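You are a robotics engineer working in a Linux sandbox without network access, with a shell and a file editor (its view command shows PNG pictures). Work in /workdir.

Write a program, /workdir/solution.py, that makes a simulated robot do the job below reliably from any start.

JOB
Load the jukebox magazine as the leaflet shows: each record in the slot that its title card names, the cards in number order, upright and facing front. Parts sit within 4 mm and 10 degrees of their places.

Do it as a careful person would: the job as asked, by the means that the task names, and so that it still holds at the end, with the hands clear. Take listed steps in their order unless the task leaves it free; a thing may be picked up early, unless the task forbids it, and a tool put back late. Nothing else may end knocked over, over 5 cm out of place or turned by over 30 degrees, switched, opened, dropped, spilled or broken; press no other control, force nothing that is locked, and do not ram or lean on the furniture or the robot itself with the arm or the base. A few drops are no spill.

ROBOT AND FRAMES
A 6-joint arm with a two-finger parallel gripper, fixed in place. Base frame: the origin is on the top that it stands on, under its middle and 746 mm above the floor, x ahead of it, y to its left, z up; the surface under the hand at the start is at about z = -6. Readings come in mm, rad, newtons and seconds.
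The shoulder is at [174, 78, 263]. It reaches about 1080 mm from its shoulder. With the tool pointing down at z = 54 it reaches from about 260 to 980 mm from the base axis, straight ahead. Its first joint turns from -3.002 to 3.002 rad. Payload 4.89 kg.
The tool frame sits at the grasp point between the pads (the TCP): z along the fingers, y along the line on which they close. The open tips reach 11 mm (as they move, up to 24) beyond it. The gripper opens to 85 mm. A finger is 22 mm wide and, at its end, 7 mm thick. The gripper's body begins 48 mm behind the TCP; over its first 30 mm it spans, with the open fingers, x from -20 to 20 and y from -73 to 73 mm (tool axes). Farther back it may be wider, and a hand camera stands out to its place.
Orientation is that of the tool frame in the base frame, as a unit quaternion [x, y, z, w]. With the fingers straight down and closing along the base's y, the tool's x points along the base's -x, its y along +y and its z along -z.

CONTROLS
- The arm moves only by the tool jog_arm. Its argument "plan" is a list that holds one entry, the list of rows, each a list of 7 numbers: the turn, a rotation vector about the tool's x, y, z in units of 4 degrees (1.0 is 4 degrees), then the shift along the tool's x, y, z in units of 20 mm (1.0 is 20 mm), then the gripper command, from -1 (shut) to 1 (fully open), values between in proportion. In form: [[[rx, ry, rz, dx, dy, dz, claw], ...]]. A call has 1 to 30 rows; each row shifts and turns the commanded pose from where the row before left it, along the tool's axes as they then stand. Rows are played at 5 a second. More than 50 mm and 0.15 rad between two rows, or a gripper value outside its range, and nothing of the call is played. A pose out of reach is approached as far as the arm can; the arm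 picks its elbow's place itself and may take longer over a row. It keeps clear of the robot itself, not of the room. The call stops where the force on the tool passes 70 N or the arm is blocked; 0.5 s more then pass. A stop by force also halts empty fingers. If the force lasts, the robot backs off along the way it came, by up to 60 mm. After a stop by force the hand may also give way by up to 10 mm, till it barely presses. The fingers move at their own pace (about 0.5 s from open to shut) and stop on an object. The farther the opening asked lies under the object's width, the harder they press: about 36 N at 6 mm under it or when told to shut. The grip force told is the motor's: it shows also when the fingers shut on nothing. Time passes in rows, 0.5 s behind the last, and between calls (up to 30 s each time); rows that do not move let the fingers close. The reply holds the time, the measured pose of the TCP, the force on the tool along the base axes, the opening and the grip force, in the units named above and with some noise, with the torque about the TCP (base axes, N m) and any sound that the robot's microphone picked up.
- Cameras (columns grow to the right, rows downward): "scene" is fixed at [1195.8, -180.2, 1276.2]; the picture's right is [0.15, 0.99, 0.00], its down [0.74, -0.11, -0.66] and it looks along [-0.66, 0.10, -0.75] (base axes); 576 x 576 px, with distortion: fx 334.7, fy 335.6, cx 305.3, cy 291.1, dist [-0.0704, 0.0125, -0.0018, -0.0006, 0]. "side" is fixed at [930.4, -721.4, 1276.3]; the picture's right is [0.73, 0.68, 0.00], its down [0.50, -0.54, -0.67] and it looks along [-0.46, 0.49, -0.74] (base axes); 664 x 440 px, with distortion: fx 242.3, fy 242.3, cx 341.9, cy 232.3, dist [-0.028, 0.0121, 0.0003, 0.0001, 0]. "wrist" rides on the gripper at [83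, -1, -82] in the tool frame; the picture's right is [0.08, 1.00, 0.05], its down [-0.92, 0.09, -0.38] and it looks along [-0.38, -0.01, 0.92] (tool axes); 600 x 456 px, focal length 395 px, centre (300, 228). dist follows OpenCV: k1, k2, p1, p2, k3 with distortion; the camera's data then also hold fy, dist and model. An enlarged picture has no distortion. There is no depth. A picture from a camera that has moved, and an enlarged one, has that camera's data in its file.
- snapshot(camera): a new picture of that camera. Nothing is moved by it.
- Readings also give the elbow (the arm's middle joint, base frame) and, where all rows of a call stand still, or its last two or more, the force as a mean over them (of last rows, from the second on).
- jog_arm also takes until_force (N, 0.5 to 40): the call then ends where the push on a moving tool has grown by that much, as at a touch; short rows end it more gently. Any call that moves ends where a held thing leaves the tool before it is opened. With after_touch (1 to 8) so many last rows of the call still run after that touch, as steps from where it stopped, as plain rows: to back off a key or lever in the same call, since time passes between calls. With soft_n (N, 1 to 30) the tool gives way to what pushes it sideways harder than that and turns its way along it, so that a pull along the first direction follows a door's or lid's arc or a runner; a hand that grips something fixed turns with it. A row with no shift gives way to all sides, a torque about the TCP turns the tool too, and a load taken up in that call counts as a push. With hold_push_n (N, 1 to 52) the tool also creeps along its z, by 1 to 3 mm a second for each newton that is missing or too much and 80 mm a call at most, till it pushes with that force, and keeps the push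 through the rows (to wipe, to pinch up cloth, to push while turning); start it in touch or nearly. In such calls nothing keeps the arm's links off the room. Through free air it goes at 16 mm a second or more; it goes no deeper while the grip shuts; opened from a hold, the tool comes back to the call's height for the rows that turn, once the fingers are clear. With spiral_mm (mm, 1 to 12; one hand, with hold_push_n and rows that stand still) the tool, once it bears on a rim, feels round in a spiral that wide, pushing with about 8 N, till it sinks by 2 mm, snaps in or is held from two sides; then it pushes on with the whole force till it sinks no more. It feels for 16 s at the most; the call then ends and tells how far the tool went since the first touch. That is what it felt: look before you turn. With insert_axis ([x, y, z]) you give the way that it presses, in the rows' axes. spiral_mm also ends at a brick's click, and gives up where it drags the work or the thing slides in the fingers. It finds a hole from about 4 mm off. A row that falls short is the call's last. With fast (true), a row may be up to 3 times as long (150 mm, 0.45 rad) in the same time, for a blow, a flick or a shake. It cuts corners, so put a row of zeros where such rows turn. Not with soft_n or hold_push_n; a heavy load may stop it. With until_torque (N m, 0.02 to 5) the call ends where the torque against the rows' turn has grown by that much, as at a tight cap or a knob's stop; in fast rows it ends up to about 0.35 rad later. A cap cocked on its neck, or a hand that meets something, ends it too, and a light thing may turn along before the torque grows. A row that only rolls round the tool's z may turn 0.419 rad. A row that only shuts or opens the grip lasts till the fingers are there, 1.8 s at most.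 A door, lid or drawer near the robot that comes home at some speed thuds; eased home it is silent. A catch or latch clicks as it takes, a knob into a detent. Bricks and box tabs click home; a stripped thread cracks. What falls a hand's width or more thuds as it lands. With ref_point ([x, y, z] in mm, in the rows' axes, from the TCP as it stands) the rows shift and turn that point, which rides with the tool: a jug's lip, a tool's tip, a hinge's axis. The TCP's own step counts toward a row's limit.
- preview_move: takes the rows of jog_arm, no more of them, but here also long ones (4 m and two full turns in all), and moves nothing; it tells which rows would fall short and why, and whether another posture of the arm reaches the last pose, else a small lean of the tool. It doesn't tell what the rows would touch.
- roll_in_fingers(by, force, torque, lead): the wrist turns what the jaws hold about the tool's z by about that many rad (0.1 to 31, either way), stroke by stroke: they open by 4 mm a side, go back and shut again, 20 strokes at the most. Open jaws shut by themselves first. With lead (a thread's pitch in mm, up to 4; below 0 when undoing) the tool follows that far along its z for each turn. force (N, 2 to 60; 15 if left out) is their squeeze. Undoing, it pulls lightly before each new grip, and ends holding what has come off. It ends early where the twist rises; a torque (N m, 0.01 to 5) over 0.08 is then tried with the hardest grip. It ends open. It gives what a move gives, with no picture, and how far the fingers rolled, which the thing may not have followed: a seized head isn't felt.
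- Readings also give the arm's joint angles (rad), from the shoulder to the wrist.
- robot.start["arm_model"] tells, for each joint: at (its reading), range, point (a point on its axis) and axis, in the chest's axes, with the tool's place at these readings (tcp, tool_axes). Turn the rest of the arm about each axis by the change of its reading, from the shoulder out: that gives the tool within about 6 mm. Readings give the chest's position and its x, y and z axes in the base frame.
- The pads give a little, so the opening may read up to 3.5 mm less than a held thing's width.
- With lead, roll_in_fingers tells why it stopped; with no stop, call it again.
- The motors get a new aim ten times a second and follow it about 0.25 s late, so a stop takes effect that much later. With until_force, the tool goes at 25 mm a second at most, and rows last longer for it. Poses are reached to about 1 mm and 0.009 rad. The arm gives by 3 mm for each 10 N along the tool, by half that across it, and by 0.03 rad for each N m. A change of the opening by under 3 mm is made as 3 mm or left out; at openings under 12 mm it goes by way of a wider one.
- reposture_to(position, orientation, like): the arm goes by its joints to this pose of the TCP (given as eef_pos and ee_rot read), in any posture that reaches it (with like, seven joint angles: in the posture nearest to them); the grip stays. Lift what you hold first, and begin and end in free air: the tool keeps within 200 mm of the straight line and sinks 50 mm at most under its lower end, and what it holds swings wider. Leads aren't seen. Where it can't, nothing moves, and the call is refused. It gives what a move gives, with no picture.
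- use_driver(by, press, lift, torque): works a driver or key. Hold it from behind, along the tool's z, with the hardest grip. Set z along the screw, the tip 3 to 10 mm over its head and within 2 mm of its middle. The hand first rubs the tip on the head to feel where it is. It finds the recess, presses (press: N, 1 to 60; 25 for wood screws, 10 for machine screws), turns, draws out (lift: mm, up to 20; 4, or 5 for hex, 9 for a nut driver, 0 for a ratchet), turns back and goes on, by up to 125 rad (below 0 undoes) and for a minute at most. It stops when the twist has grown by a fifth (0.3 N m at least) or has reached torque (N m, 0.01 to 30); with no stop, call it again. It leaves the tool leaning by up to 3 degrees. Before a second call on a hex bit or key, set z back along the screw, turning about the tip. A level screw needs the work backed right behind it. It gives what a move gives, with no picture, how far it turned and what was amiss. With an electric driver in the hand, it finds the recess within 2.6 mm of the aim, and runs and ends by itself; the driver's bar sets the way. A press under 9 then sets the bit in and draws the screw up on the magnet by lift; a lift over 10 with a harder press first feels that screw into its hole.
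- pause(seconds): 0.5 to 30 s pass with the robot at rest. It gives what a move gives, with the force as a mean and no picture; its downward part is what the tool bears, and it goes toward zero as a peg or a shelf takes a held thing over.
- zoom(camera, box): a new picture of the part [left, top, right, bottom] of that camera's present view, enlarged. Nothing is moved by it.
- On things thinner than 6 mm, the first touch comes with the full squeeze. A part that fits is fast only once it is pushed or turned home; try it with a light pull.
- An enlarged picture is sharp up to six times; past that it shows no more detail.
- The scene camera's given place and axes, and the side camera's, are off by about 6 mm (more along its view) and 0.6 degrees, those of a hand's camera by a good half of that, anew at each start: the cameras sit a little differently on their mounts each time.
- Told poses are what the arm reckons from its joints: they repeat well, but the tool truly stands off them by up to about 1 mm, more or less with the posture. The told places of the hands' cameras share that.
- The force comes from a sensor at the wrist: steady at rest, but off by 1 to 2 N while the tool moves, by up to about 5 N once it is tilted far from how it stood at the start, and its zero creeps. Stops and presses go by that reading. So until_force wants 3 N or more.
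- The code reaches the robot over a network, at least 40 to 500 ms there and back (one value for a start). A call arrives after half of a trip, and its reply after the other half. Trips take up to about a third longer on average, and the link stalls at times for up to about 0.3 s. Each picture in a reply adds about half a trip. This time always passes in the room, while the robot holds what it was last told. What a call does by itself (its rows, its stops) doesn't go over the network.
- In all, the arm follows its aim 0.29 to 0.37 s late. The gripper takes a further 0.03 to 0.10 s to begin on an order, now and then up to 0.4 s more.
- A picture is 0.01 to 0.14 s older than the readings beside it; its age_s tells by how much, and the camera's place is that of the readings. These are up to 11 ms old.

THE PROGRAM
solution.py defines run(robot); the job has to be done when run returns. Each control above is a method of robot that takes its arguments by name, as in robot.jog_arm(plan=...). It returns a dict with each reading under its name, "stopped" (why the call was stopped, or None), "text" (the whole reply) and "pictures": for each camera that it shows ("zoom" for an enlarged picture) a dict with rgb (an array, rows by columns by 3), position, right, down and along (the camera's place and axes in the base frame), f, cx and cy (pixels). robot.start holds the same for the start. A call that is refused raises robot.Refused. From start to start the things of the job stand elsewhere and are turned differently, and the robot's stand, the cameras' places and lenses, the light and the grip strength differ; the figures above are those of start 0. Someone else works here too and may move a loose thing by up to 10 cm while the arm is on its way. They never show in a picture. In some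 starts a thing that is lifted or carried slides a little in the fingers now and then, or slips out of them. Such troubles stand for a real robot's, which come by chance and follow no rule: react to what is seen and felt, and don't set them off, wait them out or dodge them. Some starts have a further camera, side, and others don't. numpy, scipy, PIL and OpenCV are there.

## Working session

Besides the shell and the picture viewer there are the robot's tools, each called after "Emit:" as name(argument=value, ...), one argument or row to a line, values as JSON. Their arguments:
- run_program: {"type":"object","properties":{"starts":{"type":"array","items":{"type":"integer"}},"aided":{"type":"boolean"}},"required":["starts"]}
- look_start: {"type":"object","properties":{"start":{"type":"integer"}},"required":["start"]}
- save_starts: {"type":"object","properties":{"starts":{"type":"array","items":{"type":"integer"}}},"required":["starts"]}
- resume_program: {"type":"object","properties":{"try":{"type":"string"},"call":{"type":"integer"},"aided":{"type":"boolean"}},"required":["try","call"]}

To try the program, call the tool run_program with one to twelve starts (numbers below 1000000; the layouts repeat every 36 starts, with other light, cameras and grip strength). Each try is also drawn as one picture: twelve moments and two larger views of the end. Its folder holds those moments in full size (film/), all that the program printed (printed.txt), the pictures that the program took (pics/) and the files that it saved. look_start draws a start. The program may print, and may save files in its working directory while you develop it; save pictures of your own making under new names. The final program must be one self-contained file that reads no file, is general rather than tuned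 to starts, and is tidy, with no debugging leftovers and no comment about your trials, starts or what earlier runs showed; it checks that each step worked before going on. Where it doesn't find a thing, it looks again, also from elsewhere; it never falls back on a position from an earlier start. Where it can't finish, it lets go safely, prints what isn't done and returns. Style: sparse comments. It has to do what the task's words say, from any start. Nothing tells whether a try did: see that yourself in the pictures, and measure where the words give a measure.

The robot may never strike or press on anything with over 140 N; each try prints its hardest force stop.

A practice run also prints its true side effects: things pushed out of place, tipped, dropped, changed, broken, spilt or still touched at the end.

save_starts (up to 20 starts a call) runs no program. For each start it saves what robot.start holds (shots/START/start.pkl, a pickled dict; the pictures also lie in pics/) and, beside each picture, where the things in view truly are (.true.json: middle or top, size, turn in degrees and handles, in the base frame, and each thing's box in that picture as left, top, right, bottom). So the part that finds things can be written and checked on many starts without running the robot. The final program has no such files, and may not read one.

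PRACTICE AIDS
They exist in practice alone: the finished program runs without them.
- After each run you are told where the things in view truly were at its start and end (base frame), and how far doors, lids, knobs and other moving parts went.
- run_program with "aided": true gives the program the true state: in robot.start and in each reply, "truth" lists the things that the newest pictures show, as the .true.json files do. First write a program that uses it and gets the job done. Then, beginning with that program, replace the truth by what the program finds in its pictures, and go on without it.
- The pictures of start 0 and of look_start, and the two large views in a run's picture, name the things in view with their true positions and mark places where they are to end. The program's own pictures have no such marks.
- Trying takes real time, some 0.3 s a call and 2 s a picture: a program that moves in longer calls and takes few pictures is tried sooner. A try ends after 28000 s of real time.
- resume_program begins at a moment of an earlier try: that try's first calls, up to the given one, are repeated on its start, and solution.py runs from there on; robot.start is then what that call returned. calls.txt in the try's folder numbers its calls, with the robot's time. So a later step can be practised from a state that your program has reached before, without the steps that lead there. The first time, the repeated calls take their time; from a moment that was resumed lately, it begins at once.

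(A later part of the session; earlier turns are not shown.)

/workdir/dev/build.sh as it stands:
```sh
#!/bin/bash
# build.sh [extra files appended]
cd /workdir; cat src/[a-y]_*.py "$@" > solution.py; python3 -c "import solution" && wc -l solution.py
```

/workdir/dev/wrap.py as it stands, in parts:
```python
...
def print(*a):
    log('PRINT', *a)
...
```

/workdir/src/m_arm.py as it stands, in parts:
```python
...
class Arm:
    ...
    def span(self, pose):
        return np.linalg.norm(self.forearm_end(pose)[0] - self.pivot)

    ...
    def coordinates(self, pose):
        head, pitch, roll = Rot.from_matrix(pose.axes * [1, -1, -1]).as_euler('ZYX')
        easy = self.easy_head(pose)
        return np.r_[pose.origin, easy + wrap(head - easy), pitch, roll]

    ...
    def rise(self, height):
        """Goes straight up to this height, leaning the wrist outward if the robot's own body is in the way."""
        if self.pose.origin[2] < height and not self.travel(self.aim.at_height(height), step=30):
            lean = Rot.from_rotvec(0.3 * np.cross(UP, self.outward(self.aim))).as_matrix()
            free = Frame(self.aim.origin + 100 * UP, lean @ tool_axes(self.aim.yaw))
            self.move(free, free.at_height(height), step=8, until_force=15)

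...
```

```bash
cd /workdir && cat dev/wrap.py dev/expE.py; cat dev/ls.sh; sed -n 195,225p runs/045_start3019/calls.txt | cut -c1-200
```

```text
# ---- development wrapper: logging only ----
import builtins, json, sys, traceback
np.set_printoptions(suppress=True, precision=1, linewidth=220)
class G: T = {}; meta = []; clock = 0; job = None
def log(*a):
    with open('log.txt', 'a') as f: builtins.print('%6.1f' % G.clock, *a, file=f)
def print(*a):
    log('PRINT', *a)
def callers():
    out, f = [], sys._getframe(2)
    while f:
        n = f.f_code.co_name
        if f.f_globals is globals() and n not in ('inner', 'run', 'call', 'picture', 'look', '<listcomp>'): out.append(n)
        f = f.f_back
    return '/'.join(out[::-1])
def tname(p): return p.name.replace('card', 'title card')
def tmag():
    m = G.T.get('record magazine')
    if not m: return G.job.magazine
    s = (m['size'][0] + m['size'][1]) / (271 + 234.2); yaw = np.radians(m['yaw'])
    if G.job.magazine is not None and abs(wrap(G.job.magazine.yaw - yaw)) < 0.015: yaw = G.job.magazine.yaw
    return Frame(np.array(m['centre']) + about_z(yaw) @ [0, -40.2 * s, 28.3 * s], yaw, s)
class Spy:
    def __init__(self, robot):
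        self._r = robot; self.start = {k: v for k, v in robot.start.items() if k != 'truth'}; self.Refused = robot.Refused
        self._note(robot.start)
    def _note(self, r):
        G.clock = r.get('clock', G.clock); G.gf = getattr(G, 'gf', [])[-1:] + [r.get('grip_force')]
        if G.job and getattr(G.job, 'arm', None) and G.job.arm.held_width and r.get('grip_width', 99) < G.job.arm.held_width - 0.35: log('WIDTH', r['grip_width'], G.job.arm.held_width, r['grip_force'])
        for t in r.get('truth', []):
            o = G.T.get(t['name'])
            if o and ('magazine' in t['name']) and np.linalg.norm(np.subtract(o['centre'], t['centre'])) > 1.8: log('MOVED', t['name'], o['centre'], t['centre'])
            G.T[t['name']] = t
    def __getattr__(self, name):
        def call(**k):
            r = getattr(self._r, name)(**k); self._note(r)
            if name in ('zoom', 'snapshot'):
                j = G.job; M = j.magazine
                G.meta.append(dict(tag=callers(), part=getattr(G, 'part', ''), pos=j.arm.pose.origin.tolist(), axes=j.arm.pose.axes.tolist(), truth=dict(G.T), mount=j.eyes.mount.tolist(), table=j.table,
                                   mag=M and [*M.origin, M.yaw, M.scale], holder=j.holder and [*j.holder.origin, j.holder.yaw, j.holder.scale], grip=getattr(getattr(G, 'p', None), 'grip', None), parts={str(p.name): [p.colour.tolist(), p.frame.origin.tolist(), p.frame.axes.tolist(), p.home.origin.tolist(), p.home.axes.tolist()] for p in j.records + j.cards}))
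            if name == 'jog_arm' and '/slide' in callers() and 'glide' not in callers() and 'open' not in callers(): log('   d', 'H' * ('hold_push_n' in k), G.job.holder.local(np.array(r['eef_pos']) - [0, 0, TIP]), r['contact_force'], (r.get('stopped') or '')[:70])
            if r.get('stopped') and ('until_force' not in k or 'its limit' in r['stopped'] or 'blocked' in r['stopped']): log('STOP', callers(), r['stopped'])
            for l in r['text'].split('\n'):
                if name == 'jog_arm' and not l.startswith(('clock', 'eef', 'ee_', 'contact_force:', 'ft_', 'grip_', 'joint', 'elbow', 'chest', 'mean f', 'stop')) and 'as much as was asked' not in l and 'heard' not in l: log('NOTE', l)
            return {k: v for k, v in r.items() if k != 'truth'}
        return call
def hook(owner, name, after, before=None):
    d = owner if isinstance(owner, dict) else None
    if (name not in d) if d else not hasattr(owner, name): return
    f = d[name] if d else getattr(owner, name)
    def inner(*a, **k):
        if before: before(*a, **k)
        r = f(*a, **k)
        try: after(r, *a, **k)
        except Exception as e: log('hook failed', name, repr(e))
        return r
    if d: d[name] = inner
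    else: setattr(owner, name, inner)
def true_of(p):
    t = G.T.get(tname(p))
    return t and (np.array(t['centre']), t['tilt'], t['yaw'])
def state(p):
    t, M = true_of(p), tmag()
    return t and f'true {M.local(t[0]) - p.place.origin} tilt {t[1]} yaw {np.degrees(wrap(np.radians(t[2]) - M.yaw)):.0f}'
def where(p):
    t, M = true_of(p), tmag()
    return t and f'at {M.local(t[0])} home{p.home.local(t[0])} tilt {t[1]} yaw {np.degrees(wrap(np.radians(t[2]) - M.yaw)):.0f}'
def setpart(j, p, *a, **k): G.part = p.name; G.p = p
def inhand():
    t = true_of(G.p)
    return t and f'inhand {G.job.arm.pose.local(t[0])} tilt {t[1]}'
g = globals()
hook(g, 'guess_magazine', lambda r, v: log('guess %.2f' % r[0], r[1].origin))
hook(g, 'calibrate', lambda r, *a: log('calib', tmag().local(r[0].origin) if 'record magazine' in G.T else '', 's %.3f' % r[0].scale, r[1][:3], np.degrees(r[1][3:]), 'rms %.2f' % r[2], 'table %.1f' % a[2], G.T.get('record magazine', {}).get('foot_top_z')))
hook(g, 'refit_magazine', lambda r, v, p, o: log('  refit', callers().split('/')[0], np.isfinite(p[:, 0]).sum(), o.local(r.origin)[:2], '%.2f' % np.degrees(r.yaw - o.yaw)))
def _fit(r, *a, **k): G.support = r[1]
hook(g, 'fit_outline', _fit)
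def _survey(parts):
    for p in parts:
        t = true_of(p); log('found', p.name, p.number, t and p.frame.local(t[0]), p.colour)
hook(Site, 'survey_cards', lambda r, j: _survey(j.cards))
hook(Site, 'survey_records', lambda r, j: _survey(j.records))
hook(g, 'load', lambda *a: None, lambda j, p: (setpart(j, p), p.done or log('LOAD', p.name)))
def _check(r, j, p, *a):
    s = j.seat(p); log('CHECK', p.name, p.done, 'sup %.2f' % G.support, (p.frame.origin - s.origin) @ j.magazine.axes, Rot.from_matrix(s.axes.T @ p.frame.axes).as_rotvec(degrees=True), state(p))
for _n in ('check_record', 'check_card'): hook(Site, _n, _check)
def _located(r, j, p):
    t = true_of(p); log('LOCATED', p.name, 'printed' * int(p.printed), 'done' * int(p.done), 'H', j.holder.local(p.frame.origin), 'up', (p.frame.axes[2] * 10), 'err', t and p.frame.origin - t[0], where(p))
for _n in ('locate_record', 'locate_card'): hook(Site, _n, _located)
hook(Site, 'inspect_card', lambda r, j, c, spot: log('  inspect', j.holder.local(spot)[:2], '%.2f' % r[0]))
def _held(r, j, v, c, f):
    t = true_of(c); log('  held', r[:2], 'true', t and f.local(t[0]), t and t[1]); G.meta[-1]['held'] = [f.origin.tolist(), f.axes.tolist()]
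hook(CardLoader, 'end_offset', _held)
hook(Loader, 'choose', lambda r, j, c, gs: log('  chose', r and ([i for i, x in enumerate(gs) if x is r][0], len(gs)), r and np.degrees(j.arm.coordinates(r.pose)[3:] - [j.site.holder.yaw, 0, 0]), r and '%.0f' % r.opening, r and r.grip and np.array(r.grip)))
for _n in ('lay', 'stand', 'slide', 'regrip'): hook(CardLoader, _n, lambda *a: None, lambda *a, n=_n: log(' ', n.upper()))
hook(Site, 'inspect_record', lambda r, j, c, spot, h: log('  inspect', j.magazine.local(spot.origin)[:2], '%.2f' % r[0], true_of(c) and r[1].origin - true_of(c)[0]))
hook(RecordLoader, 'lay', lambda *a: None, lambda *a: log('  LAY'))
hook(Site, 'follow_magazine', lambda r, *a: r or log('  NOT FOLLOWED', callers()))
def _lower(j, seat, *a): G.seat = seat
hook(Arm, 'lower', lambda r, a, seat, *k: log('  lowered', r, (a.pose.origin - seat.origin) @ G.job.magazine.axes, inhand()), _lower)
hook(Arm, 'rest', lambda r, a: callers().endswith('lower') and log('  press', (a.pose.origin - G.seat.origin) @ G.job.magazine.axes, (r - G.free) @ G.job.magazine.axes))
hook(Arm, 'settle', lambda r, a: setattr(G, 'free', r))
hook(Arm, 'take', lambda r, a, w, *k: log('  took', a.held_width, a.width, G.gf[-2:], '%.1f' % w, a.force, inhand()))
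hook(Site, '__init__', lambda r, j, robot: None, lambda j, robot: setattr(G, 'job', j))
_run = run
def run(robot):
    try: _run(Spy(robot))
    except Exception: log('CRASH', traceback.format_exc())
    for p in G.job.records + G.job.cards:
        if p.place is not None: log('FINAL', p.name, p.done, state(p))
    json.dump(G.meta, open('meta.json', 'w'))

# deliberate drops of cards while they are carried
TRIES = 10
_insert = CardLoader.insert
def insert(self, card):
    if not hasattr(G, 'rng'): G.rng = np.random.default_rng(int(abs(self.site.magazine.origin[0]) * 10) + SEED); G.victims = list(G.rng.permutation(6)[:NDROP])
    k = self.parts.index(card)
    if k in G.victims:
        G.victims.remove(k); G.fuse = int(G.rng.integers(*ROWS))
    _insert(self, card)
CardLoader.insert = insert
G.fuse = None
_get = Spy.__getattr__
def _jog(self, plan, **k):
    call = _get(self, 'jog_arm')
    if G.fuse is None or not G.job.arm.held_width:
        G.fuse = None
        return call(plan=plan, **k)
    if G.fuse >= len(plan[0]):
        G.fuse -= len(plan[0])
        return call(plan=plan, **k)
    rows = [r[:6] + [r[6] if i < G.fuse else -0.7] for i, r in enumerate(plan[0][:G.fuse + 3])]
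    call(plan=[rows]); r = call(plan=[[[0] * 6 + [-1]]]); log('DROPPED', G.fuse, len(plan[0])); G.fuse = None
    return r
Spy.jog_arm = _jog
SEED, NDROP, ROWS = 1, 3, (3, 13)
_load = load
def load(loader, part):
    r = _load(loader, part)
    if not part.done: raise Trouble('experiment ends')
    return r

#!/bin/bash
# one line per troubled part
for d in "$@"; do python3 - $d <<'P'
import sys,re
L=open('/workdir/runs/'+sys.argv[1].split('/')[-1]+'/log.txt').read().split('\n'); out=[];cur=None
def nums(s): return ','.join('%.0f'%float(x) for x in s.split())
for l in L:
    w=l[7:].strip()
    if w.startswith('LOAD'): cur=[w[5:8]+w.split()[2][0].upper()+':']; out.append(cur); continue
    if cur is None:
        cur=['pre:']; out.append(cur)
    if w.startswith('LOCATED'):
        b=re.findall(r'\[([^]]*)\]',w); cur.append('@%s(%s|%s e%.0f)'%('P'*('printed' in w)+'D'*('done' in w),nums(b[0]),nums(b[1]),max(abs(float(x)) for x in b[2].split()) if len(b)>2 else -1))
    elif w.startswith('PRINT') and 'Not done' not in w: cur.append('"'+w.split(': ',1)[-1][:34].replace('it slipped out of the fingers','slip')+'"')
    elif w in('LAY','STAND','DRAG','SLIDE','REGRIP'): cur.append(w)
    elif w.startswith('DROPPED'): cur.append('(drop)')
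    elif w.startswith('CHECK') and 'False' in w: cur.append('CHECK-'+w[6:9])
    elif w.startswith('lowered False'): cur.append('high')
    elif w.startswith(('CRASH','MOVED','hook')) or w.startswith('NOTE') and 'out of reach' not in w and 'thud' not in w or w.startswith('STOP') and 'left the tool' not in w: cur.append('!'+w[:90])
bad=[l[13:22] for l in L if 'FINAL' in l and 'False' in l]
F=[re.search(r'true \[(.*)\] tilt (\d+)',l) for l in L if 'FINAL' in l]; F=[(sum(float(x)**2 for x in m[1].split())**.5,min(int(m[2]),abs(int(m[2])-90))) for m in F if m]
print('==',sys.argv[1].split('/')[-1],L[-2][:6].strip(),'s','NOT DONE %s'%bad if bad else 'ok','max %.1fmm %ddeg'%(max(f[0] for f in F),max(f[1] for f in F)) if F else '')
for c in out:
    if len(c)>1: print('  ',' '.join(c)[:700])
P
done
195 392.8 s zoom
196 395.2 s jog_arm
197 396.5 s pause
198 396.8 s zoom
199 401.7 s jog_arm
200 403.0 s pause
201 403.3 s zoom
202 411.8 s jog_arm
203 413.2 s pause
204 413.5 s zoom
205 416.6 s jog_arm
206 422.4 s jog_arm
207 427.1 s jog_arm
208 429.9 s jog_arm
209 432.9 s jog_arm
210 439.9 s jog_arm
211 443.4 s jog_arm
212 444.6 s jog_arm
213 446.0 s jog_arm
214 447.2 s jog_arm
215 448.4 s jog_arm
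216 449.7 s jog_arm
217 450.9 s jog_arm
218 452.1 s jog_arm
219 453.5 s jog_arm
220 454.6 s jog_arm
221 455.8 s jog_arm
222 457.2 s jog_arm
223 458.4 s jog_arm
224 459.6 s jog_arm
225 460.9 s jog_arm
```

```bash
cd /workdir && dev/ls.sh runs/048_*; cat runs/045_start3019/printed.txt | head -30
cat > dev/expJ.py <<'E'

def run(robot):
    if 'arm_model' not in robot.start:
        robot.start['arm_model'] = {'point': [[60, 0, 0]]}
    arm = Arm(robot)
    np.set_printoptions(suppress=True, precision=2)
    print('start', arm.pose.origin, arm.coordinates(arm.pose), arm.span(arm.pose), robot.start['joint angles'], robot.start.get('stopped'))
    jog = robot.jog_arm
    class R:
        def __getattr__(s, n): return getattr(robot, n)
        def jog_arm(s, **k):
            r = jog(**k); print(len(k['plan'][0]), r['eef_pos'], r['contact_force'], r['stopped'], r['text'][:0]); return r
    arm.robot = R()
    try:
        arm.rise(260)
    except Trouble as t:
        print('trouble', t)
    print('end', arm.pose.origin, arm.span(arm.pose))
E
dev/build.sh dev/expJ.py
```

```text
== 048_start3012 703.0 s ok max 2.6mm 6deg
== 048_start3019 734.5 s ok max 3.2mm 5deg
red card: it slipped out of the fingers
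red card: the arm did not get there (out of reach)
red card: the arm did not get there (out of reach)
red card: the arm did not get there (out of reach)
red card: the arm did not get there (out of reach)
red card: the arm did not get there (out of reach)
red card: the arm did not get there (out of reach)
red card: the arm did not get there (out of reach)
red card: the arm did not get there (out of reach)
red card: the arm did not get there (out of reach)
red card: the arm did not get there (out of reach)
red card: the arm did not get there (out of reach)
red card: the arm did not get there (out of reach)
red card: the arm did not get there (out of reach)
red card: the arm did not get there (out of reach)
yellow card: the arm was stopped (stopped in row 3: the force on the tool passed its limit at 108 N (the readings are from after the stop); the commanded pose is now the measured one)
yellow card: it slipped out of the fingers
yellow card: the fingers did not close on it
purple card: it slipped out of the fingers
red card: the arm did not get there (out of reach)
red card: the arm did not get there (out of reach)
red card: the arm did not get there (out of reach)
red card: the arm did not get there (out of reach)
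red card: the arm did not get there (out of reach)
red card: the arm did not get there (out of reach)
red card: the arm did not get there (out of reach)
red card: the arm did not get there (out of reach)
red card: the arm did not get there (out of reach)
red card: the arm did not get there (out of reach)
red card: the arm did not get there (out of reach)
1621 solution.py
```

Emit:
resume_program(
  try="045_start3019",
  call=212,
)

```text
start 3019: the program ran to its end; ended at 457 s after 2 calls; force stops 0; side effects: none; picture: runs/049_start3019/film.png
truly, at the start (base frame, mm): red record middle [722.0, -442.0, 105.0], turned 130.0 degrees; red title card middle [413.0, -61.0, 28.0], turned 130.0 degrees; yellow record middle [838.0, -387.0, 105.0], turned 130.0 degrees; yellow title card middle [432.0, 94.0, 28.0], turned 130.0 degrees; green record middle [645.0, -479.0, 105.0], turned 130.0 degrees; green title card middle [457.0, -25.0, 28.0], turned 130.0 degrees; blue record middle [761.0, -424.0, 105.0], turned 130.0 degrees; blue title card middle [344.0, 22.0, 28.0], turned 130.0 degrees; orange record middle [683.0, -461.0, 105.0], turned 130.0 degrees; orange title card middle [388.0, 58.0, 28.0], turned 130.0 degrees; purple record middle [800.0, -405.0, 105.0], turned 130.0 degrees; purple title card middle [500.0, 11.0, 28.0], turned 130.0 degrees; record magazine middle [567.0, -218.0, 33.0], turned 122.0 degrees
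truly, at the end (base frame, mm): red record middle [586.0, -337.0, 105.0], turned 32.0 degrees; red title card middle [429.0, -34.0, 8.0], turned 129.0 degrees; yellow record middle [560.0, -296.0, 105.0], turned 32.0 degrees; yellow title card middle [432.0, 94.0, 28.0], turned 130.0 degrees; green record middle [547.0, -275.0, 105.0], turned 32.0 degrees; green title card middle [457.0, -25.0, 28.0], turned 130.0 degrees; blue record middle [520.0, -232.0, 105.0], turned 32.0 degrees; blue title card middle [344.0, 22.0, 28.0], turned 130.0 degrees; orange record middle [494.0, -191.0, 105.0], turned 32.0 degrees; orange title card middle [388.0, 58.0, 28.0], turned 130.0 degrees; purple record middle [468.0, -149.0, 105.0], turned 32.0 degrees; purple title card middle [500.0, 11.0, 28.0], turned 130.0 degrees; record magazine middle [567.0, -218.0, 33.0], turned 122.0 degrees; magazine leaflet middle [302.0, -368.0, 143.0], turned 134.0 degrees
start [371.1  39.7  36.9] [371.1   39.7   36.9    0.69   0.    -0.3 ] 151.5830540287348 [-0.15, 0.513, 0.0, 2.777, 3.515, 1.77, 2.278] None
8 [371.1, 39.7, 36.9] [0.0, -0.4, 0.2] None 
29 [371.3, 40.0, 260.8] [0.1, 0.3, -0.5] None 
end [371.3  40.  260.8] 368.86180134932374
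```

```bash
cd /workdir && cat runs/045_start3012/printed.txt; wc -l runs/045_start3012/calls.txt; cat > solution.py <<'E'
def run(robot):
    print(robot.start['text'][:900])
E
awk '{printf "%s:%s:%s ", $1,$2,substr($4,1,1)}' runs/045_start3012/calls.txt | cut -c600-2400
```

```text
green record: it slipped out of the fingers
green card: it had shifted in the fingers
purple card: it slipped out of the fingers
584 runs/045_start3012/calls.txt
12.6:j 62:114.3:j 63:115.6:p 64:115.9:z 65:118.4:j 66:121.1:j 67:122.5:j 68:123.5:j 69:128.9:j 70:130.2:p 71:130.6:z 72:133.1:j 73:137.8:j 74:139.0:p 75:142.5:j 76:144.1:j 77:145.6:j 78:146.8:j 79:148.2:j 80:150.3:j 81:151.6:p 82:151.8:z 83:154.6:j 84:156.0:j 85:157.6:j 86:158.9:p 87:159.1:z 88:161.7:j 89:164.3:j 90:165.8:j 91:166.8:j 92:168.6:j 93:169.9:j 94:171.9:j 95:173.3:j 96:176.0:j 97:177.3:p 98:177.5:z 99:180.5:j 100:181.8:p 101:182.1:z 102:184.7:j 103:185.9:p 104:186.2:z 105:188.5:j 106:189.8:p 107:190.0:z 108:196.2:j 109:197.4:p 110:197.7:z 111:200.3:j 112:201.5:p 113:201.8:z 114:204.2:j 115:205.5:p 116:205.7:z 117:211.7:j 118:212.5:p 119:214.0:j 120:215.7:j 121:216.9:p 122:217.2:z 123:219.7:j 124:222.6:j 125:224.0:j 126:225.0:j 127:230.4:j 128:231.7:p 129:231.9:z 130:234.3:j 131:239.0:j 132:240.2:p 133:244.5:j 134:246.1:j 135:247.5:j 136:248.8:j 137:250.4:j 138:252.4:j 139:253.7:p 140:253.9:z 141:256.8:j 142:258.2:j 143:259.8:j 144:261.1:p 145:261.3:z 146:263.9:j 147:266.5:j 148:267.8:j 149:268.8:j 150:274.2:j 151:275.5:p 152:275.8:z 153:278.2:j 154:282.8:j 155:284.1:p 156:288.8:j 157:290.0:j 158:291.5:j 159:292.7:j 160:294.2:j 161:296.2:j 162:297.4:p 163:297.7:z 164:300.7:j 165:302.1:j 166:303.7:j 167:305.0:p 168:305.3:z 169:307.8:j 170:310.5:j 171:311.9:j 172:312.9:j 173:318.4:j 174:319.6:p 175:319.9:z 176:322.5:j 177:327.1:j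 178:328.3:p 179:332.9:j 180:334.2:j 181:335.6:j 182:336.9:j 183:338.7:j 184:340.8:j 185:342.0:p 186:342.3:z 187:345.1:j 188:346.5:j 189:348.2:j 190:349.5:p 191:349.7:z 192:352.3:j 193:355.2:j 194:356.6:j 195:357.7:j 196:363.1:j 197:364.4:p 198:364.6:z 199:367.2:j 200:371.9:j 201:373.1:p 202:377.3:j 203:378.9:j 204:380.3:j 205:381.6:j 206:383.2:j 207:385.2:j 208:386.5:p 209:386.7:z 210:389.8:j 211:390.0:p 212:391.6:j 213:393.8:j 214:395.
```

Emit:
resume_program(
  try="045_start3012",
  call=160,
)

```text
start 3012: the program ran to its end; ended at 294 s after 0 calls; force stops 0; side effects: none; picture: runs/050_start3012/film.png
truly, at the start (base frame, mm): red record middle [685.0, -194.0, 98.0], turned 141.0 degrees; red title card middle [305.0, 120.0, 23.0], turned 141.0 degrees; yellow record middle [784.0, -119.0, 98.0], turned 141.0 degrees; yellow title card middle [293.0, 271.0, 23.0], turned 141.0 degrees; green record middle [620.0, -243.0, 98.0], turned 141.0 degrees; green title card middle [340.0, 163.0, 23.0], turned 141.0 degrees; blue record middle [719.0, -168.0, 98.0], turned 141.0 degrees; blue title card middle [225.0, 186.0, 23.0], turned 141.0 degrees; orange record middle [653.0, -218.0, 98.0], turned 141.0 degrees; orange title card middle [259.0, 228.0, 23.0], turned 141.0 degrees; purple record middle [751.0, -144.0, 98.0], turned 141.0 degrees; purple title card middle [374.0, 206.0, 23.0], turned 141.0 degrees; record magazine middle [498.0, -13.0, 28.0], turned 135.0 degrees
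truly, at the end (base frame, mm): red record middle [541.0, -120.0, 98.0], turned 45.0 degrees; red title card middle [305.0, 120.0, 23.0], turned 141.0 degrees; yellow record middle [509.0, -88.0, 98.0], turned 45.0 degrees; yellow title card middle [293.0, 271.0, 23.0], turned 141.0 degrees; green record middle [492.0, -72.0, 98.0], turned 45.0 degrees; green title card middle [340.0, 163.0, 23.0], turned 141.0 degrees; blue record middle [457.0, -36.0, 98.0], turned 45.0 degrees; blue title card middle [225.0, 186.0, 23.0], turned 141.0 degrees; orange record middle [653.0, -218.0, 98.0], turned 141.0 degrees; orange title card middle [259.0, 228.0, 23.0], turned 141.0 degrees; purple record middle [751.0, -144.0, 98.0], turned 141.0 degrees; purple title card middle [374.0, 206.0, 23.0], turned 141.0 degrees; record magazine middle [498.0, -13.0, 28.0], turned 135.0 degrees; magazine leaflet middle [372.0, -302.0, 127.0], turned 144.0 degrees
clock: 294.2
eef_pos: [487.2, -3.8, 255.3]
ee_rot: [0.909, 0.379, -0.162, 0.067]
contact_force: [0.5, 0.0, 0.2]
mean force: [0.66, 0.09, 0.22]
ft_torque: [0.0, 0.09, -0.02]
grip_width: 85.2
grip_force: 0.0
joint angles: [-0.164, 0.063, 0.0, 1.995, 1.847, 1.855, 2.218]
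elbow: [88.1, 1.9, 686.9]
joints allow a turn about the tool's z of: [0.698, -5.236]
chest position: [0.1, 0.1, 262.9]
chest axes: [[1.0, 0.0, 0.0], [0.0, 1.0, 0.0], [0.0, 0.0, 1.0]]
```

```bash
cd /workdir && cat solution.py && ls runs | tail -3 && awk '$1>=205{printf "%s:%s:%s ", $1,$2,substr($4,1,1)}' runs/045_start3012/calls.txt
```

```text
def run(robot):
    print(robot.start['text'][:900])
048_start3019
049_start3019
050_start3012
205:381.6:j 206:383.2:j 207:385.2:j 208:386.5:p 209:386.7:z 210:389.8:j 211:390.0:p 212:391.6:j 213:393.8:j 214:395.1:p 215:395.3:z 216:397.3:j 217:399.3:j 218:400.6:j 219:401.6:j 220:405.8:j 221:407.1:p 222:407.3:z 223:409.7:j 224:410.9:p 225:411.2:z 226:413.2:j 227:414.4:p 228:416.2:j 229:417.3:j 230:418.6:p 231:419.6:j 232:421.5:j 233:422.6:j 234:423.8:p 235:426.1:j 236:427.7:j 237:429.8:j 238:431.8:j 239:433.4:j 240:436.0:j 241:437.3:p 242:437.6:z 243:440.6:j 244:440.9:p 245:442.8:j 246:445.1:j 247:446.3:p 248:446.5:z 249:448.7:j 250:450.6:j 251:451.8:j 252:452.8:j 253:457.3:j 254:458.5:p 255:458.8:z 256:460.8:j 257:462.1:p 258:462.3:z 259:464.3:j 260:465.6:p 261:467.4:j 262:468.4:j 263:469.7:p 264:470.7:j 265:473.8:j 266:475.4:j 267:477.4:j 268:479.6:j 269:481.1:j 270:483.7:j 271:485.0:p 272:485.2:z 273:488.3:j 274:488.5:p 275:490.0:j 276:492.2:j 277:493.4:p 278:493.7:z 279:495.9:j 280:497.7:j 281:499.0:j 282:500.0:j 283:504.0:j 284:505.3:p 285:505.6:z 286:507.8:j 287:509.0:p 288:509.3:z 289:511.3:j 290:512.5:p 291:514.2:j 292:515.2:j 293:516.5:p 294:517.5:j 295:519.3:j 296:520.3:j 297:521.6:p 298:522.6:j 299:524.3:j 300:525.3:j 301:526.6:p 302:527.7:j 303:529.3:j 304:530.4:j 305:531.6:p 306:532.9:j 307:533.9:j 308:535.2:p 309:536.4:j 310:537.8:j 311:538.8:j 312:540.0:p 313:541.1:j 314:542.7:j 315:546.4:j 316:552.1:j 317:553.8:j 318:554.9:j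 319:556.2:p 320:556.4:z 321:557.6:j 322:559.0:j 323:560.1:j 324:563.7:j 325:565.0:p 326:565.3:z 327:567.5:j 328:568.7:p 329:569.0:z 330:570.9:j 331:572.2:p 332:575.5:j 333:577.2:j 334:579.2:j 335:581.2:j 336:582.7:j 337:585.3:j 338:586.5:p 339:586.8:z 340:589.8:j 341:590.1:p 342:590.3:p 343:590.6:p 344:592.0:j 345:594.3:j 346:595.5:p 347:595.8:z 348:597.7:j 349:599.6:j 350:601.0:j 351:602.0:j 352:606.9:j 353:608.1:p 354:608.4:z 355:610.7:j 356:612.0:p 357:612.3:z 358:615.5:j 359:616.7:p 360:618.8:j 361:619.9:j 362:621.1:p 363:622.1:j 364:625.4:j 365:627.0:j 366:629.0:j 367:631.2:j 368:632.7:j 369:635.5:j 370:636.7:p 371:637.0:z 372:640.2:j 373:640.5:p 374:642.1:j 375:644.3:j 376:645.6:p 377:645.9:z 378:647.8:j 379:649.6:j 380:651.3:j 381:652.4:j 382:657.0:j 383:658.3:p 384:658.5:z 385:660.8:j 386:662.0:p 387:662.2:z 388:665.4:j 389:666.7:p 390:668.7:j 391:669.7:j 392:671.0:p 393:672.0:j 394:675.2:j 395:676.8:j 396:678.8:j 397:680.9:j 398:682.3:j 399:685.0:j 400:686.2:p 401:686.5:z 402:689.5:j 403:689.7:p 404:691.2:j 405:693.4:j 406:694.7:p 407:694.9:z 408:697.1:j 409:699.1:j 410:700.4:j 411:701.4:j 412:705.3:j 413:706.5:j 414:708.6:j 415:710.2:j 416:712.2:j 417:715.6:j 418:716.9:p 419:717.1:z 420:720.2:j 421:721.4:p 422:721.7:z 423:727.2:j 424:728.5:p 425:728.8:z 426:737.3:j 427:738.5:p 428:738.8:z 429:741.8:j 430:742.3:p 431:743.6:j 432:748.7:j 433:750.0:p 434:750.2:z 435:752.8:j 436:755.2:j 437:756.4:j 438:756.8:p 439:762.0:j 440:763.3:p 441:767.2:j 442:768.4:j 443:770.5:j 444:772.0:j 445:773.6:j 446:775.0:j 447:778.7:j 448:779.9:p 449:780.2:z 450:782.3:j 451:783.6:p 452:783.8:z 453:788.6:j 454:789.9:p 455:790.1:z 456:798.8:j 457:800.0:p 458:800.3:z 459:803.4:j 460:803.6:p 461:804.8:j 462:807.3:j 463:808.5:p 464:808.8:z 465:811.3:j 466:813.5:j 467:814.8:j 468:815.1:p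 469:820.7:j 470:822.1:p 471:825.9:j 472:827.2:j 473:829.0:j 474:831.6:j 475:833.0:j 476:834.2:j 477:840.3:j 478:841.5:p 479:842.0:z 480:845.0:j 481:846.2:p 482:846.5:z 483:852.1:j 484:853.4:p 485:853.6:z 486:862.9:j 487:864.2:p 488:864.5:z 489:867.5:j 490:867.9:p 491:869.8:j 492:876.3:j 493:877.6:p 494:877.8:z 495:879.8:j 496:881.6:j 497:883.0:j 498:884.1:j 499:891.0:j 500:892.6:j 501:898.0:j 502:899.7:j 503:900.7:j 504:902.0:p 505:902.3:z 506:904.9:j 507:906.1:j 508:907.1:j 509:910.8:j 510:912.0:p 511:912.3:z 512:914.5:j 513:915.8:p 514:916.0:z 515:919.2:j 516:920.4:p 517:922.5:j 518:923.5:j 519:924.8:p 520:925.8:j 521:928.8:j 522:930.4:j 523:932.5:j 524:934.5:j 525:936.1:j 526:938.8:j 527:940.0:p 528:940.3:z 529:941.5:j 530:942.6:j 531:944.2:j 532:945.4:p 533:945.7:z 534:946.9:j 535:948.1:j 536:949.3:p 537:949.6:z 538:950.8:j 539:951.8:j 540:953.1:p 541:953.4:z 542:954.6:j 543:955.6:j 544:956.9:p 545:957.2:z 546:958.4:j 547:959.4:j 548:960.6:p 549:960.9:z 550:962.1:j 551:963.1:j 552:964.3:p 553:964.6:z 554:965.9:j 555:967.7:j 556:968.9:p 557:969.2:z 558:970.4:j 559:971.4:j 560:972.5:j 561:973.8:p 562:974.0:z 563:975.3:j 564:976.3:j 565:977.5:j 566:978.8:p 567:979.0:z 568:980.3:j 569:981.3:j 570:983.4:j 571:984.6:p 572:984.9:z 573:987.0:j 574:988.0:j 575:989.1:j 576:990.3:p 577:990.6:z 578:991.8:j 579:992.8:j 580:994.1:j 581:995.3:p 582:995.6:z 583:997.0:j 584:998.0:j 
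```

Emit:
resume_program(
  try="045_start3012",
  call=400,
)

```text
start 3012: the program ran to its end; ended at 682 s after 0 calls; force stops 0; side effects: none; picture: runs/051_start3012/film.png
truly, at the start (base frame, mm): red record middle [685.0, -194.0, 98.0], turned 141.0 degrees; red title card middle [305.0, 120.0, 23.0], turned 141.0 degrees; yellow record middle [784.0, -119.0, 98.0], turned 141.0 degrees; yellow title card middle [293.0, 271.0, 23.0], turned 141.0 degrees; green record middle [620.0, -243.0, 98.0], turned 141.0 degrees; green title card middle [340.0, 163.0, 23.0], turned 141.0 degrees; blue record middle [719.0, -168.0, 98.0], turned 141.0 degrees; blue title card middle [225.0, 186.0, 23.0], turned 141.0 degrees; orange record middle [653.0, -218.0, 98.0], turned 141.0 degrees; orange title card middle [259.0, 228.0, 23.0], turned 141.0 degrees; purple record middle [751.0, -144.0, 98.0], turned 141.0 degrees; purple title card middle [374.0, 206.0, 23.0], turned 141.0 degrees; record magazine middle [498.0, -13.0, 28.0], turned 135.0 degrees
truly, at the end (base frame, mm): red record middle [542.0, -121.0, 98.0], turned 45.0 degrees; red title card middle [607.0, -28.0, 49.0], turned 135.0 degrees; yellow record middle [510.0, -89.0, 97.0], turned 45.0 degrees; yellow title card middle [543.0, 33.0, 49.0], turned 135.0 degrees; green record middle [492.0, -72.0, 98.0], turned 45.0 degrees; green title card middle [482.0, 94.0, 49.0], turned 135.0 degrees; blue record middle [457.0, -36.0, 98.0], turned 45.0 degrees; blue title card middle [635.0, 0.0, 25.0], turned 135.0 degrees; orange record middle [423.0, -3.0, 98.0], turned 45.0 degrees; orange title card middle [573.0, 62.0, 25.0], turned 136.0 degrees;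 purple record middle [390.0, 30.0, 97.0], turned 45.0 degrees; purple title card middle [374.0, 206.0, 23.0], turned 141.0 degrees; record magazine middle [498.0, -13.0, 28.0], turned 135.0 degrees
clock: 681.9
eef_pos: [567.0, 121.0, 269.0]
ee_rot: [0.754, 0.638, -0.12, 0.1]
contact_force: [1.3, -0.5, 0.3]
mean force: [1.4, -0.41, 0.56]
ft_torque: [0.1, 0.19, -0.06]
grip_width: 85.2
grip_force: 0.0
joint angles: [0.115, 0.206, 0.0, 1.815, 1.929, 1.871, 1.866]
elbow: [145.1, 16.9, 678.9]
chest position: [0.1, 0.1, 262.9]
chest axes: [[1.0, 0.0, 0.0], [0.0, 1.0, 0.0], [0.0, 0.0, 1.0]]
```

Emit:
resume_program(
  try="045_start3012",
  call=478,
)

```text
start 3012: the program ran to its end; ended at 837 s after 0 calls; force stops 0; side effects: none; picture: runs/052_start3012/film.png
truly, at the start (base frame, mm): red record middle [685.0, -194.0, 98.0], turned 141.0 degrees; red title card middle [305.0, 120.0, 23.0], turned 141.0 degrees; yellow record middle [784.0, -119.0, 98.0], turned 141.0 degrees; yellow title card middle [293.0, 271.0, 23.0], turned 141.0 degrees; green record middle [620.0, -243.0, 98.0], turned 141.0 degrees; green title card middle [340.0, 163.0, 23.0], turned 141.0 degrees; blue record middle [719.0, -168.0, 98.0], turned 141.0 degrees; blue title card middle [225.0, 186.0, 23.0], turned 141.0 degrees; orange record middle [653.0, -218.0, 98.0], turned 141.0 degrees; orange title card middle [259.0, 228.0, 23.0], turned 141.0 degrees; purple record middle [751.0, -144.0, 98.0], turned 141.0 degrees; purple title card middle [374.0, 206.0, 23.0], turned 141.0 degrees; record magazine middle [498.0, -13.0, 28.0], turned 135.0 degrees
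truly, at the end (base frame, mm): red record middle [542.0, -121.0, 98.0], turned 45.0 degrees; red title card middle [607.0, -28.0, 49.0], turned 135.0 degrees; yellow record middle [510.0, -89.0, 97.0], turned 45.0 degrees; yellow title card middle [543.0, 33.0, 49.0], turned 135.0 degrees; green record middle [492.0, -72.0, 98.0], turned 45.0 degrees; green title card middle [482.0, 94.0, 49.0], turned 135.0 degrees; blue record middle [457.0, -36.0, 98.0], turned 45.0 degrees; blue title card middle [635.0, 0.0, 25.0], turned 135.0 degrees; orange record middle [423.0, -3.0, 98.0], turned 45.0 degrees; orange title card middle [573.0, 62.0, 25.0], turned 136.0 degrees; purple record middle [390.0, 30.0, 97.0], turned 45.0 degrees; purple title card middle [374.0, 206.0, 23.0], turned 141.0 degrees; record magazine middle [498.0, -13.0, 28.0], turned 135.0 degrees; magazine leaflet middle [372.0, -302.0, 127.0], turned 144.0 degrees
clock: 836.9
eef_pos: [563.4, 15.3, 269.0]
ee_rot: [0.891, 0.422, 0.147, -0.074]
contact_force: [0.2, 1.2, 0.4]
mean force: [-0.01, 1.26, 0.64]
ft_torque: [-0.18, 0.05, -0.03]
grip_width: 85.2
grip_force: 0.0
joint angles: [-0.398, 0.0, 0.0, 2.101, 2.192, 1.253, 1.873]
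elbow: [63.1, 5.9, 687.9]
chest position: [0.1, 0.1, 262.9]
chest axes: [[1.0, 0.0, 0.0], [0.0, 1.0, 0.0], [0.0, 0.0, 1.0]]
```

View /workdir/runs/045_start3012/film.png

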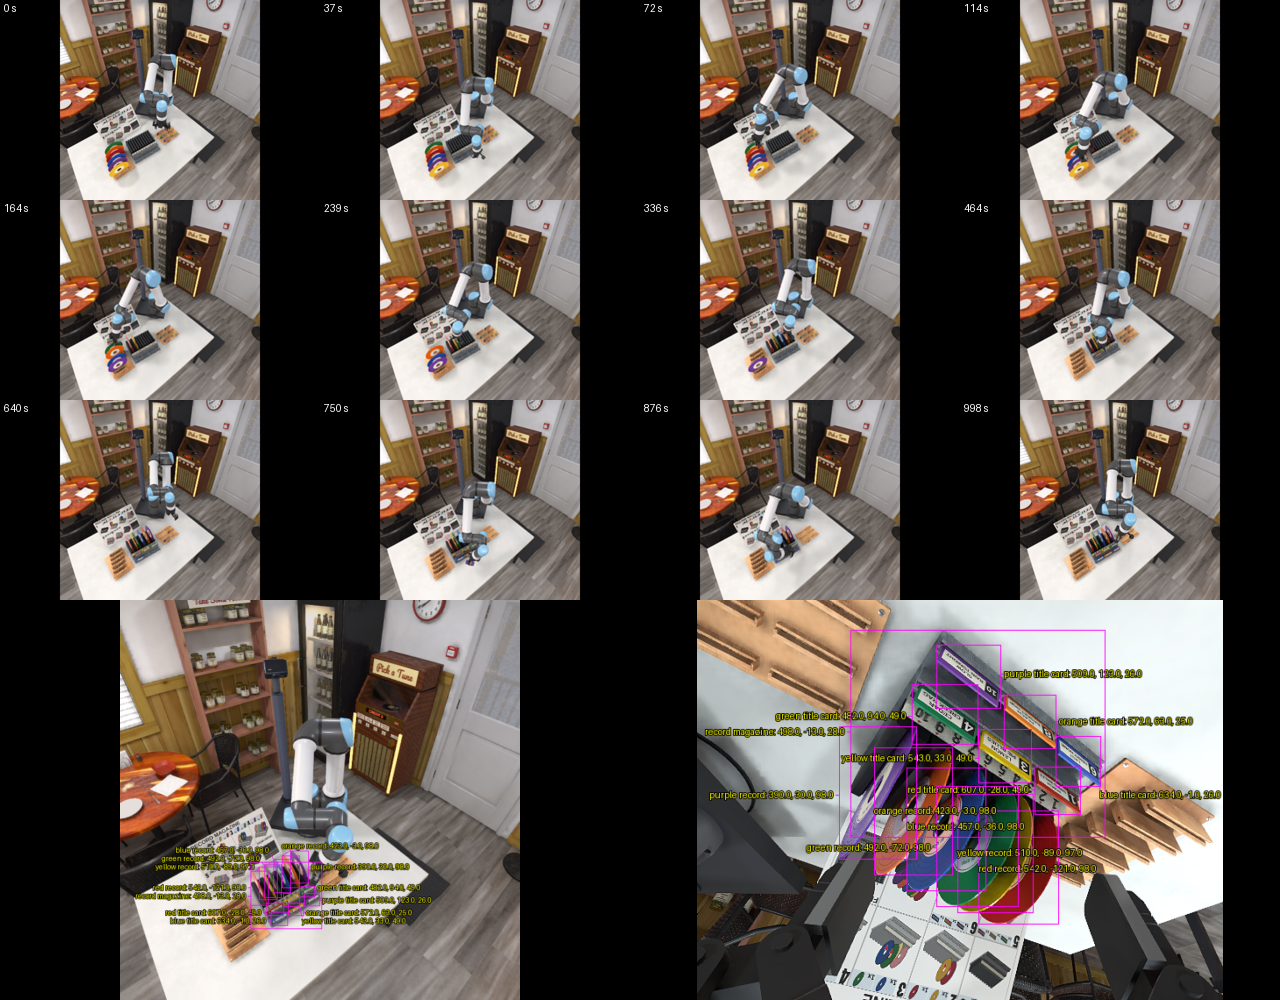

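```bash
cd /workdir && dev/build.sh && ls runs/045_start3012 runs/045_start3012/pics | tail -70 | tr '\n' ' '; cat dev/mont.py
```

```text
1603 solution.py
432_zoom.json 432_zoom.png 435_zoom.json 435_zoom.png 450_zoom.json 450_zoom.png 456_zoom.json 456_zoom.png 469_zoom.json 469_zoom.png 472_zoom.json 472_zoom.png 475_zoom.json 475_zoom.png 478_zoom.json 478_zoom.png 485_zoom.json 485_zoom.png 500_zoom.json 500_zoom.png 503_zoom.json 503_zoom.png 507_zoom.json 507_zoom.png 510_zoom.json 510_zoom.png 516_zoom.json 516_zoom.png 532_zoom.json 532_zoom.png 535_zoom.json 535_zoom.png 538_zoom.json 538_zoom.png 541_zoom.json 541_zoom.png 548_zoom.json 548_zoom.png 559_zoom.json 559_zoom.png 565_zoom.json 565_zoom.png 568_zoom.json 568_zoom.png 583_zoom.json 583_zoom.png 588_zoom.json 588_zoom.png 592_zoom.json 592_zoom.png 596_zoom.json 596_zoom.png 600_zoom.json 600_zoom.png 604_zoom.json 604_zoom.png 608_zoom.json 608_zoom.png 612_zoom.json 612_zoom.png 618_zoom.json 618_zoom.png 623_zoom.json 623_zoom.png 628_zoom.json 628_zoom.png 633_zoom.json 633_zoom.png 638_zoom.json 638_zoom.png import sys,cv2,numpy as np
def mont(ims,cols,out,scale=1.0,labels=None):
    h=max(i.shape[0] for i in ims);w=max(i.shape[1] for i in ims)
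    rows=(len(ims)+cols-1)//cols
    M=np.zeros((rows*h,cols*w,3),np.uint8)
    for k,i in enumerate(ims):
        if i.ndim==2:i=cv2.cvtColor(i,cv2.COLOR_GRAY2BGR)
        i=i.copy()
        if labels is not None: cv2.putText(i,str(labels[k]),(3,int(16/scale)),0,0.5/scale,(0,255,255),max(1,int(1/scale)))
        M[k//cols*h:k//cols*h+i.shape[0],k%cols*w:k%cols*w+i.shape[1]]=i
    if scale!=1: M=cv2.resize(M,None,fx=scale,fy=scale,interpolation=cv2.INTER_AREA if scale<1 else cv2.INTER_CUBIC)
    cv2.imwrite(out,M)
if __name__=='__main__':
    out,cols,scale=sys.argv[1],int(sys.argv[2]),float(sys.argv[3])
    fs=sys.argv[4:]
    mont([cv2.imread(f) for f in fs],cols,out,scale,['/'.join(f.split('/')[-3::2]) for f in fs])
```

```bash
cd /workdir && P=runs/045_start3012/pics; python3 dev/mont.py dev/m1.png 4 0.6 $(for n in 456 469 472 485 500 503 507 516 532 535 548 559; do echo $P/${n}_zoom.png; done); ls runs/045_start3012 runs/045_start3012/film
```

```text
runs/045_start3012:
calls.txt
film
film.png
pics
printed.txt
solution.py

runs/045_start3012/film:
00_0s.png
01_37s.png
02_72s.png
03_114s.png
04_164s.png
05_239s.png
06_336s.png
07_464s.png
08_640s.png
09_750s.png
10_876s.png
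11_998s.png
```

View /workdir/dev/m1.png

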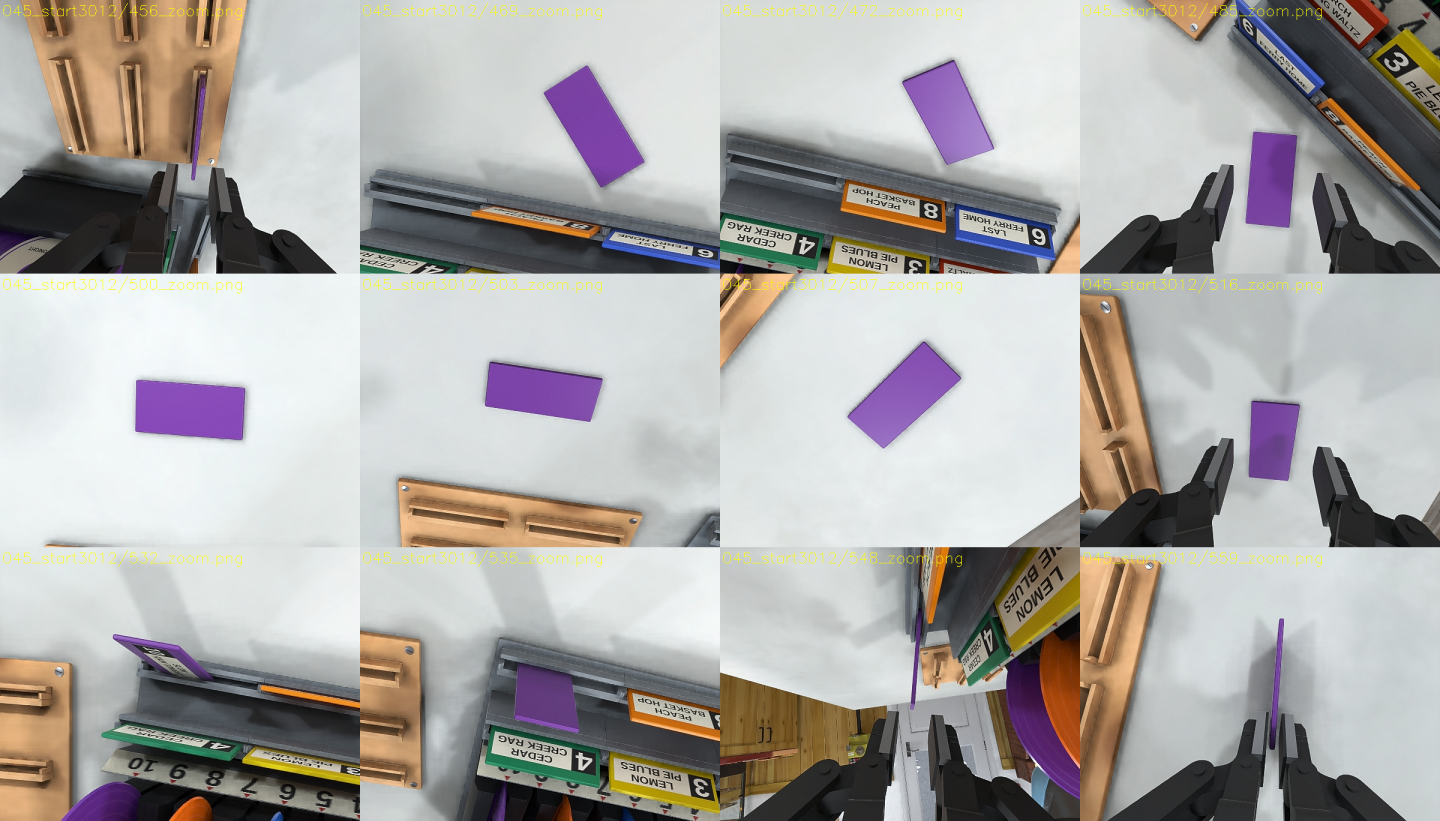

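```bash
cd /workdir && grep -H "its limit" runs/0[3-4]*/log.txt runs/02[0-9]*/log.txt | cut -c1-220; for f in $(grep -l "its limit" runs/0[2-4]*/log.txt); do echo "== $f"; grep -B5 -A3 "its limit" $f | cut -c1-200; done | head -90
```

```text
runs/039_start21/log.txt: 287.7 PRINT red record: the arm did not get there (stopped in row 10: the force on the tool passed its limit at 70 N (the readings are from after the stop); the commanded pose is now the measure
runs/026_start4/log.txt:1150.6    d [52.1 24.2 15.5] [0.9, -0.9, -0.9] stopped in row 13: the force on the tool passed its limit at 73 N (the
runs/027_start4/log.txt: 720.3 STOP load/load/fetch/grab/take/open stopped in row 1: the force on the tool passed its limit at 70 N (the readings are from after the stop); the commanded pose is now the measured one
== runs/026_start4/log.txt
1132.2   chose None None None None
1132.2   chose None None None None
1132.2   DRAG
1144.7    d [53.  32.7 28.7] [1.0, -0.1, -0.3] 
1147.4    d [52.5 32.8 17.5] [1.6, -0.8, -0.5] stopped in row 10: the force on the tool changed by as much as was ask
1150.6    d [52.1 24.2 15.5] [0.9, -0.9, -0.9] stopped in row 13: the force on the tool passed its limit at 73 N (the
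1168.6   inspect [53.5 22.6] 0.71
1193.8   inspect [-52. -35.] 0.35
1214.6   inspect [ 52. -35.] 0.82
== runs/027_start4/log.txt
 691.2   inspect [ 52. -35.] 1.00
 701.2   refit load 10 [ 0.2 -0.3] 0.01
 701.2 LOCATED red card   H [89.6 28.8  8.1] up [ 0.3 10.  -0.4] err [-1.5 -0.4 -0.7] at [359.9  80.9 -52.2] home[141.  -26.9 -18.8] tilt 90 yaw 6
 704.5   chose None None None None
 704.5   chose (17, 752) [  0.  -24.1  -0. ] 50 None
 720.3 STOP load/load/fetch/grab/take/open stopped in row 1: the force on the tool passed its limit at 70 N (the readings are from after the stop); the commanded pose is now the measured one
 720.3   took 38.0 38.0 [17.1, 18.0] 38.2 [ 2.3 -1.5  7.1] inhand [-38.5   1.8   1.8] tilt 90
 720.3   LAY
 720.3   chose (38, 64) [178.3 -54.3   3.6] 50 None
== runs/039_start21/log.txt
 239.6   inspect [-224.9   -9.4] 0.20 [ 236.5 -298.8   40.8]
 253.1   inspect [-0. 85.] 0.88 [ 0.8 -0.3  1.2]
 266.4   inspect [103.3  71.7] 0.87 [ 0.8 -0.6  0.7]
 266.4 LOCATED red record printed  H [-154.3   49.2   64.7] up [ 0.  10.   0.1] err [ 0.8 -0.6  0.7] at [102.8  71.5   4.8] home[363.5  -8.3 -36.6] tilt 0 yaw -38
 271.6   chose (124, 208) [80.1  0.6 53.1] 29 [ 2.1  0.7 22. ]
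 287.7 PRINT red record: the arm did not get there (stopped in row 10: the force on the tool passed its limit at 70 N (the readings are from after the stop); the commanded pose is now the measured one
 293.0 PRINT red record: the arm did not get there (out of reach)
 303.8   refit load 8 [-1.1 -0. ] 0.03
 303.8 CHECK red record False sup 0.15 [223.7 -14.8 -38.3] [79.7 47.7 48.3] true [227.8 -14.7 -36.2] tilt 0 yaw -38
```

```bash
cd /workdir && grep -h "took 3[0-9]\|took 4[0-9]" runs/0[2-4]*/log.txt | wc -l; rm -rf dev/src_048 && cp -r src dev/src_048 && dev/build.sh dev/wrap.py dev/expE.py
```

```text
35
1748 solution.py
```

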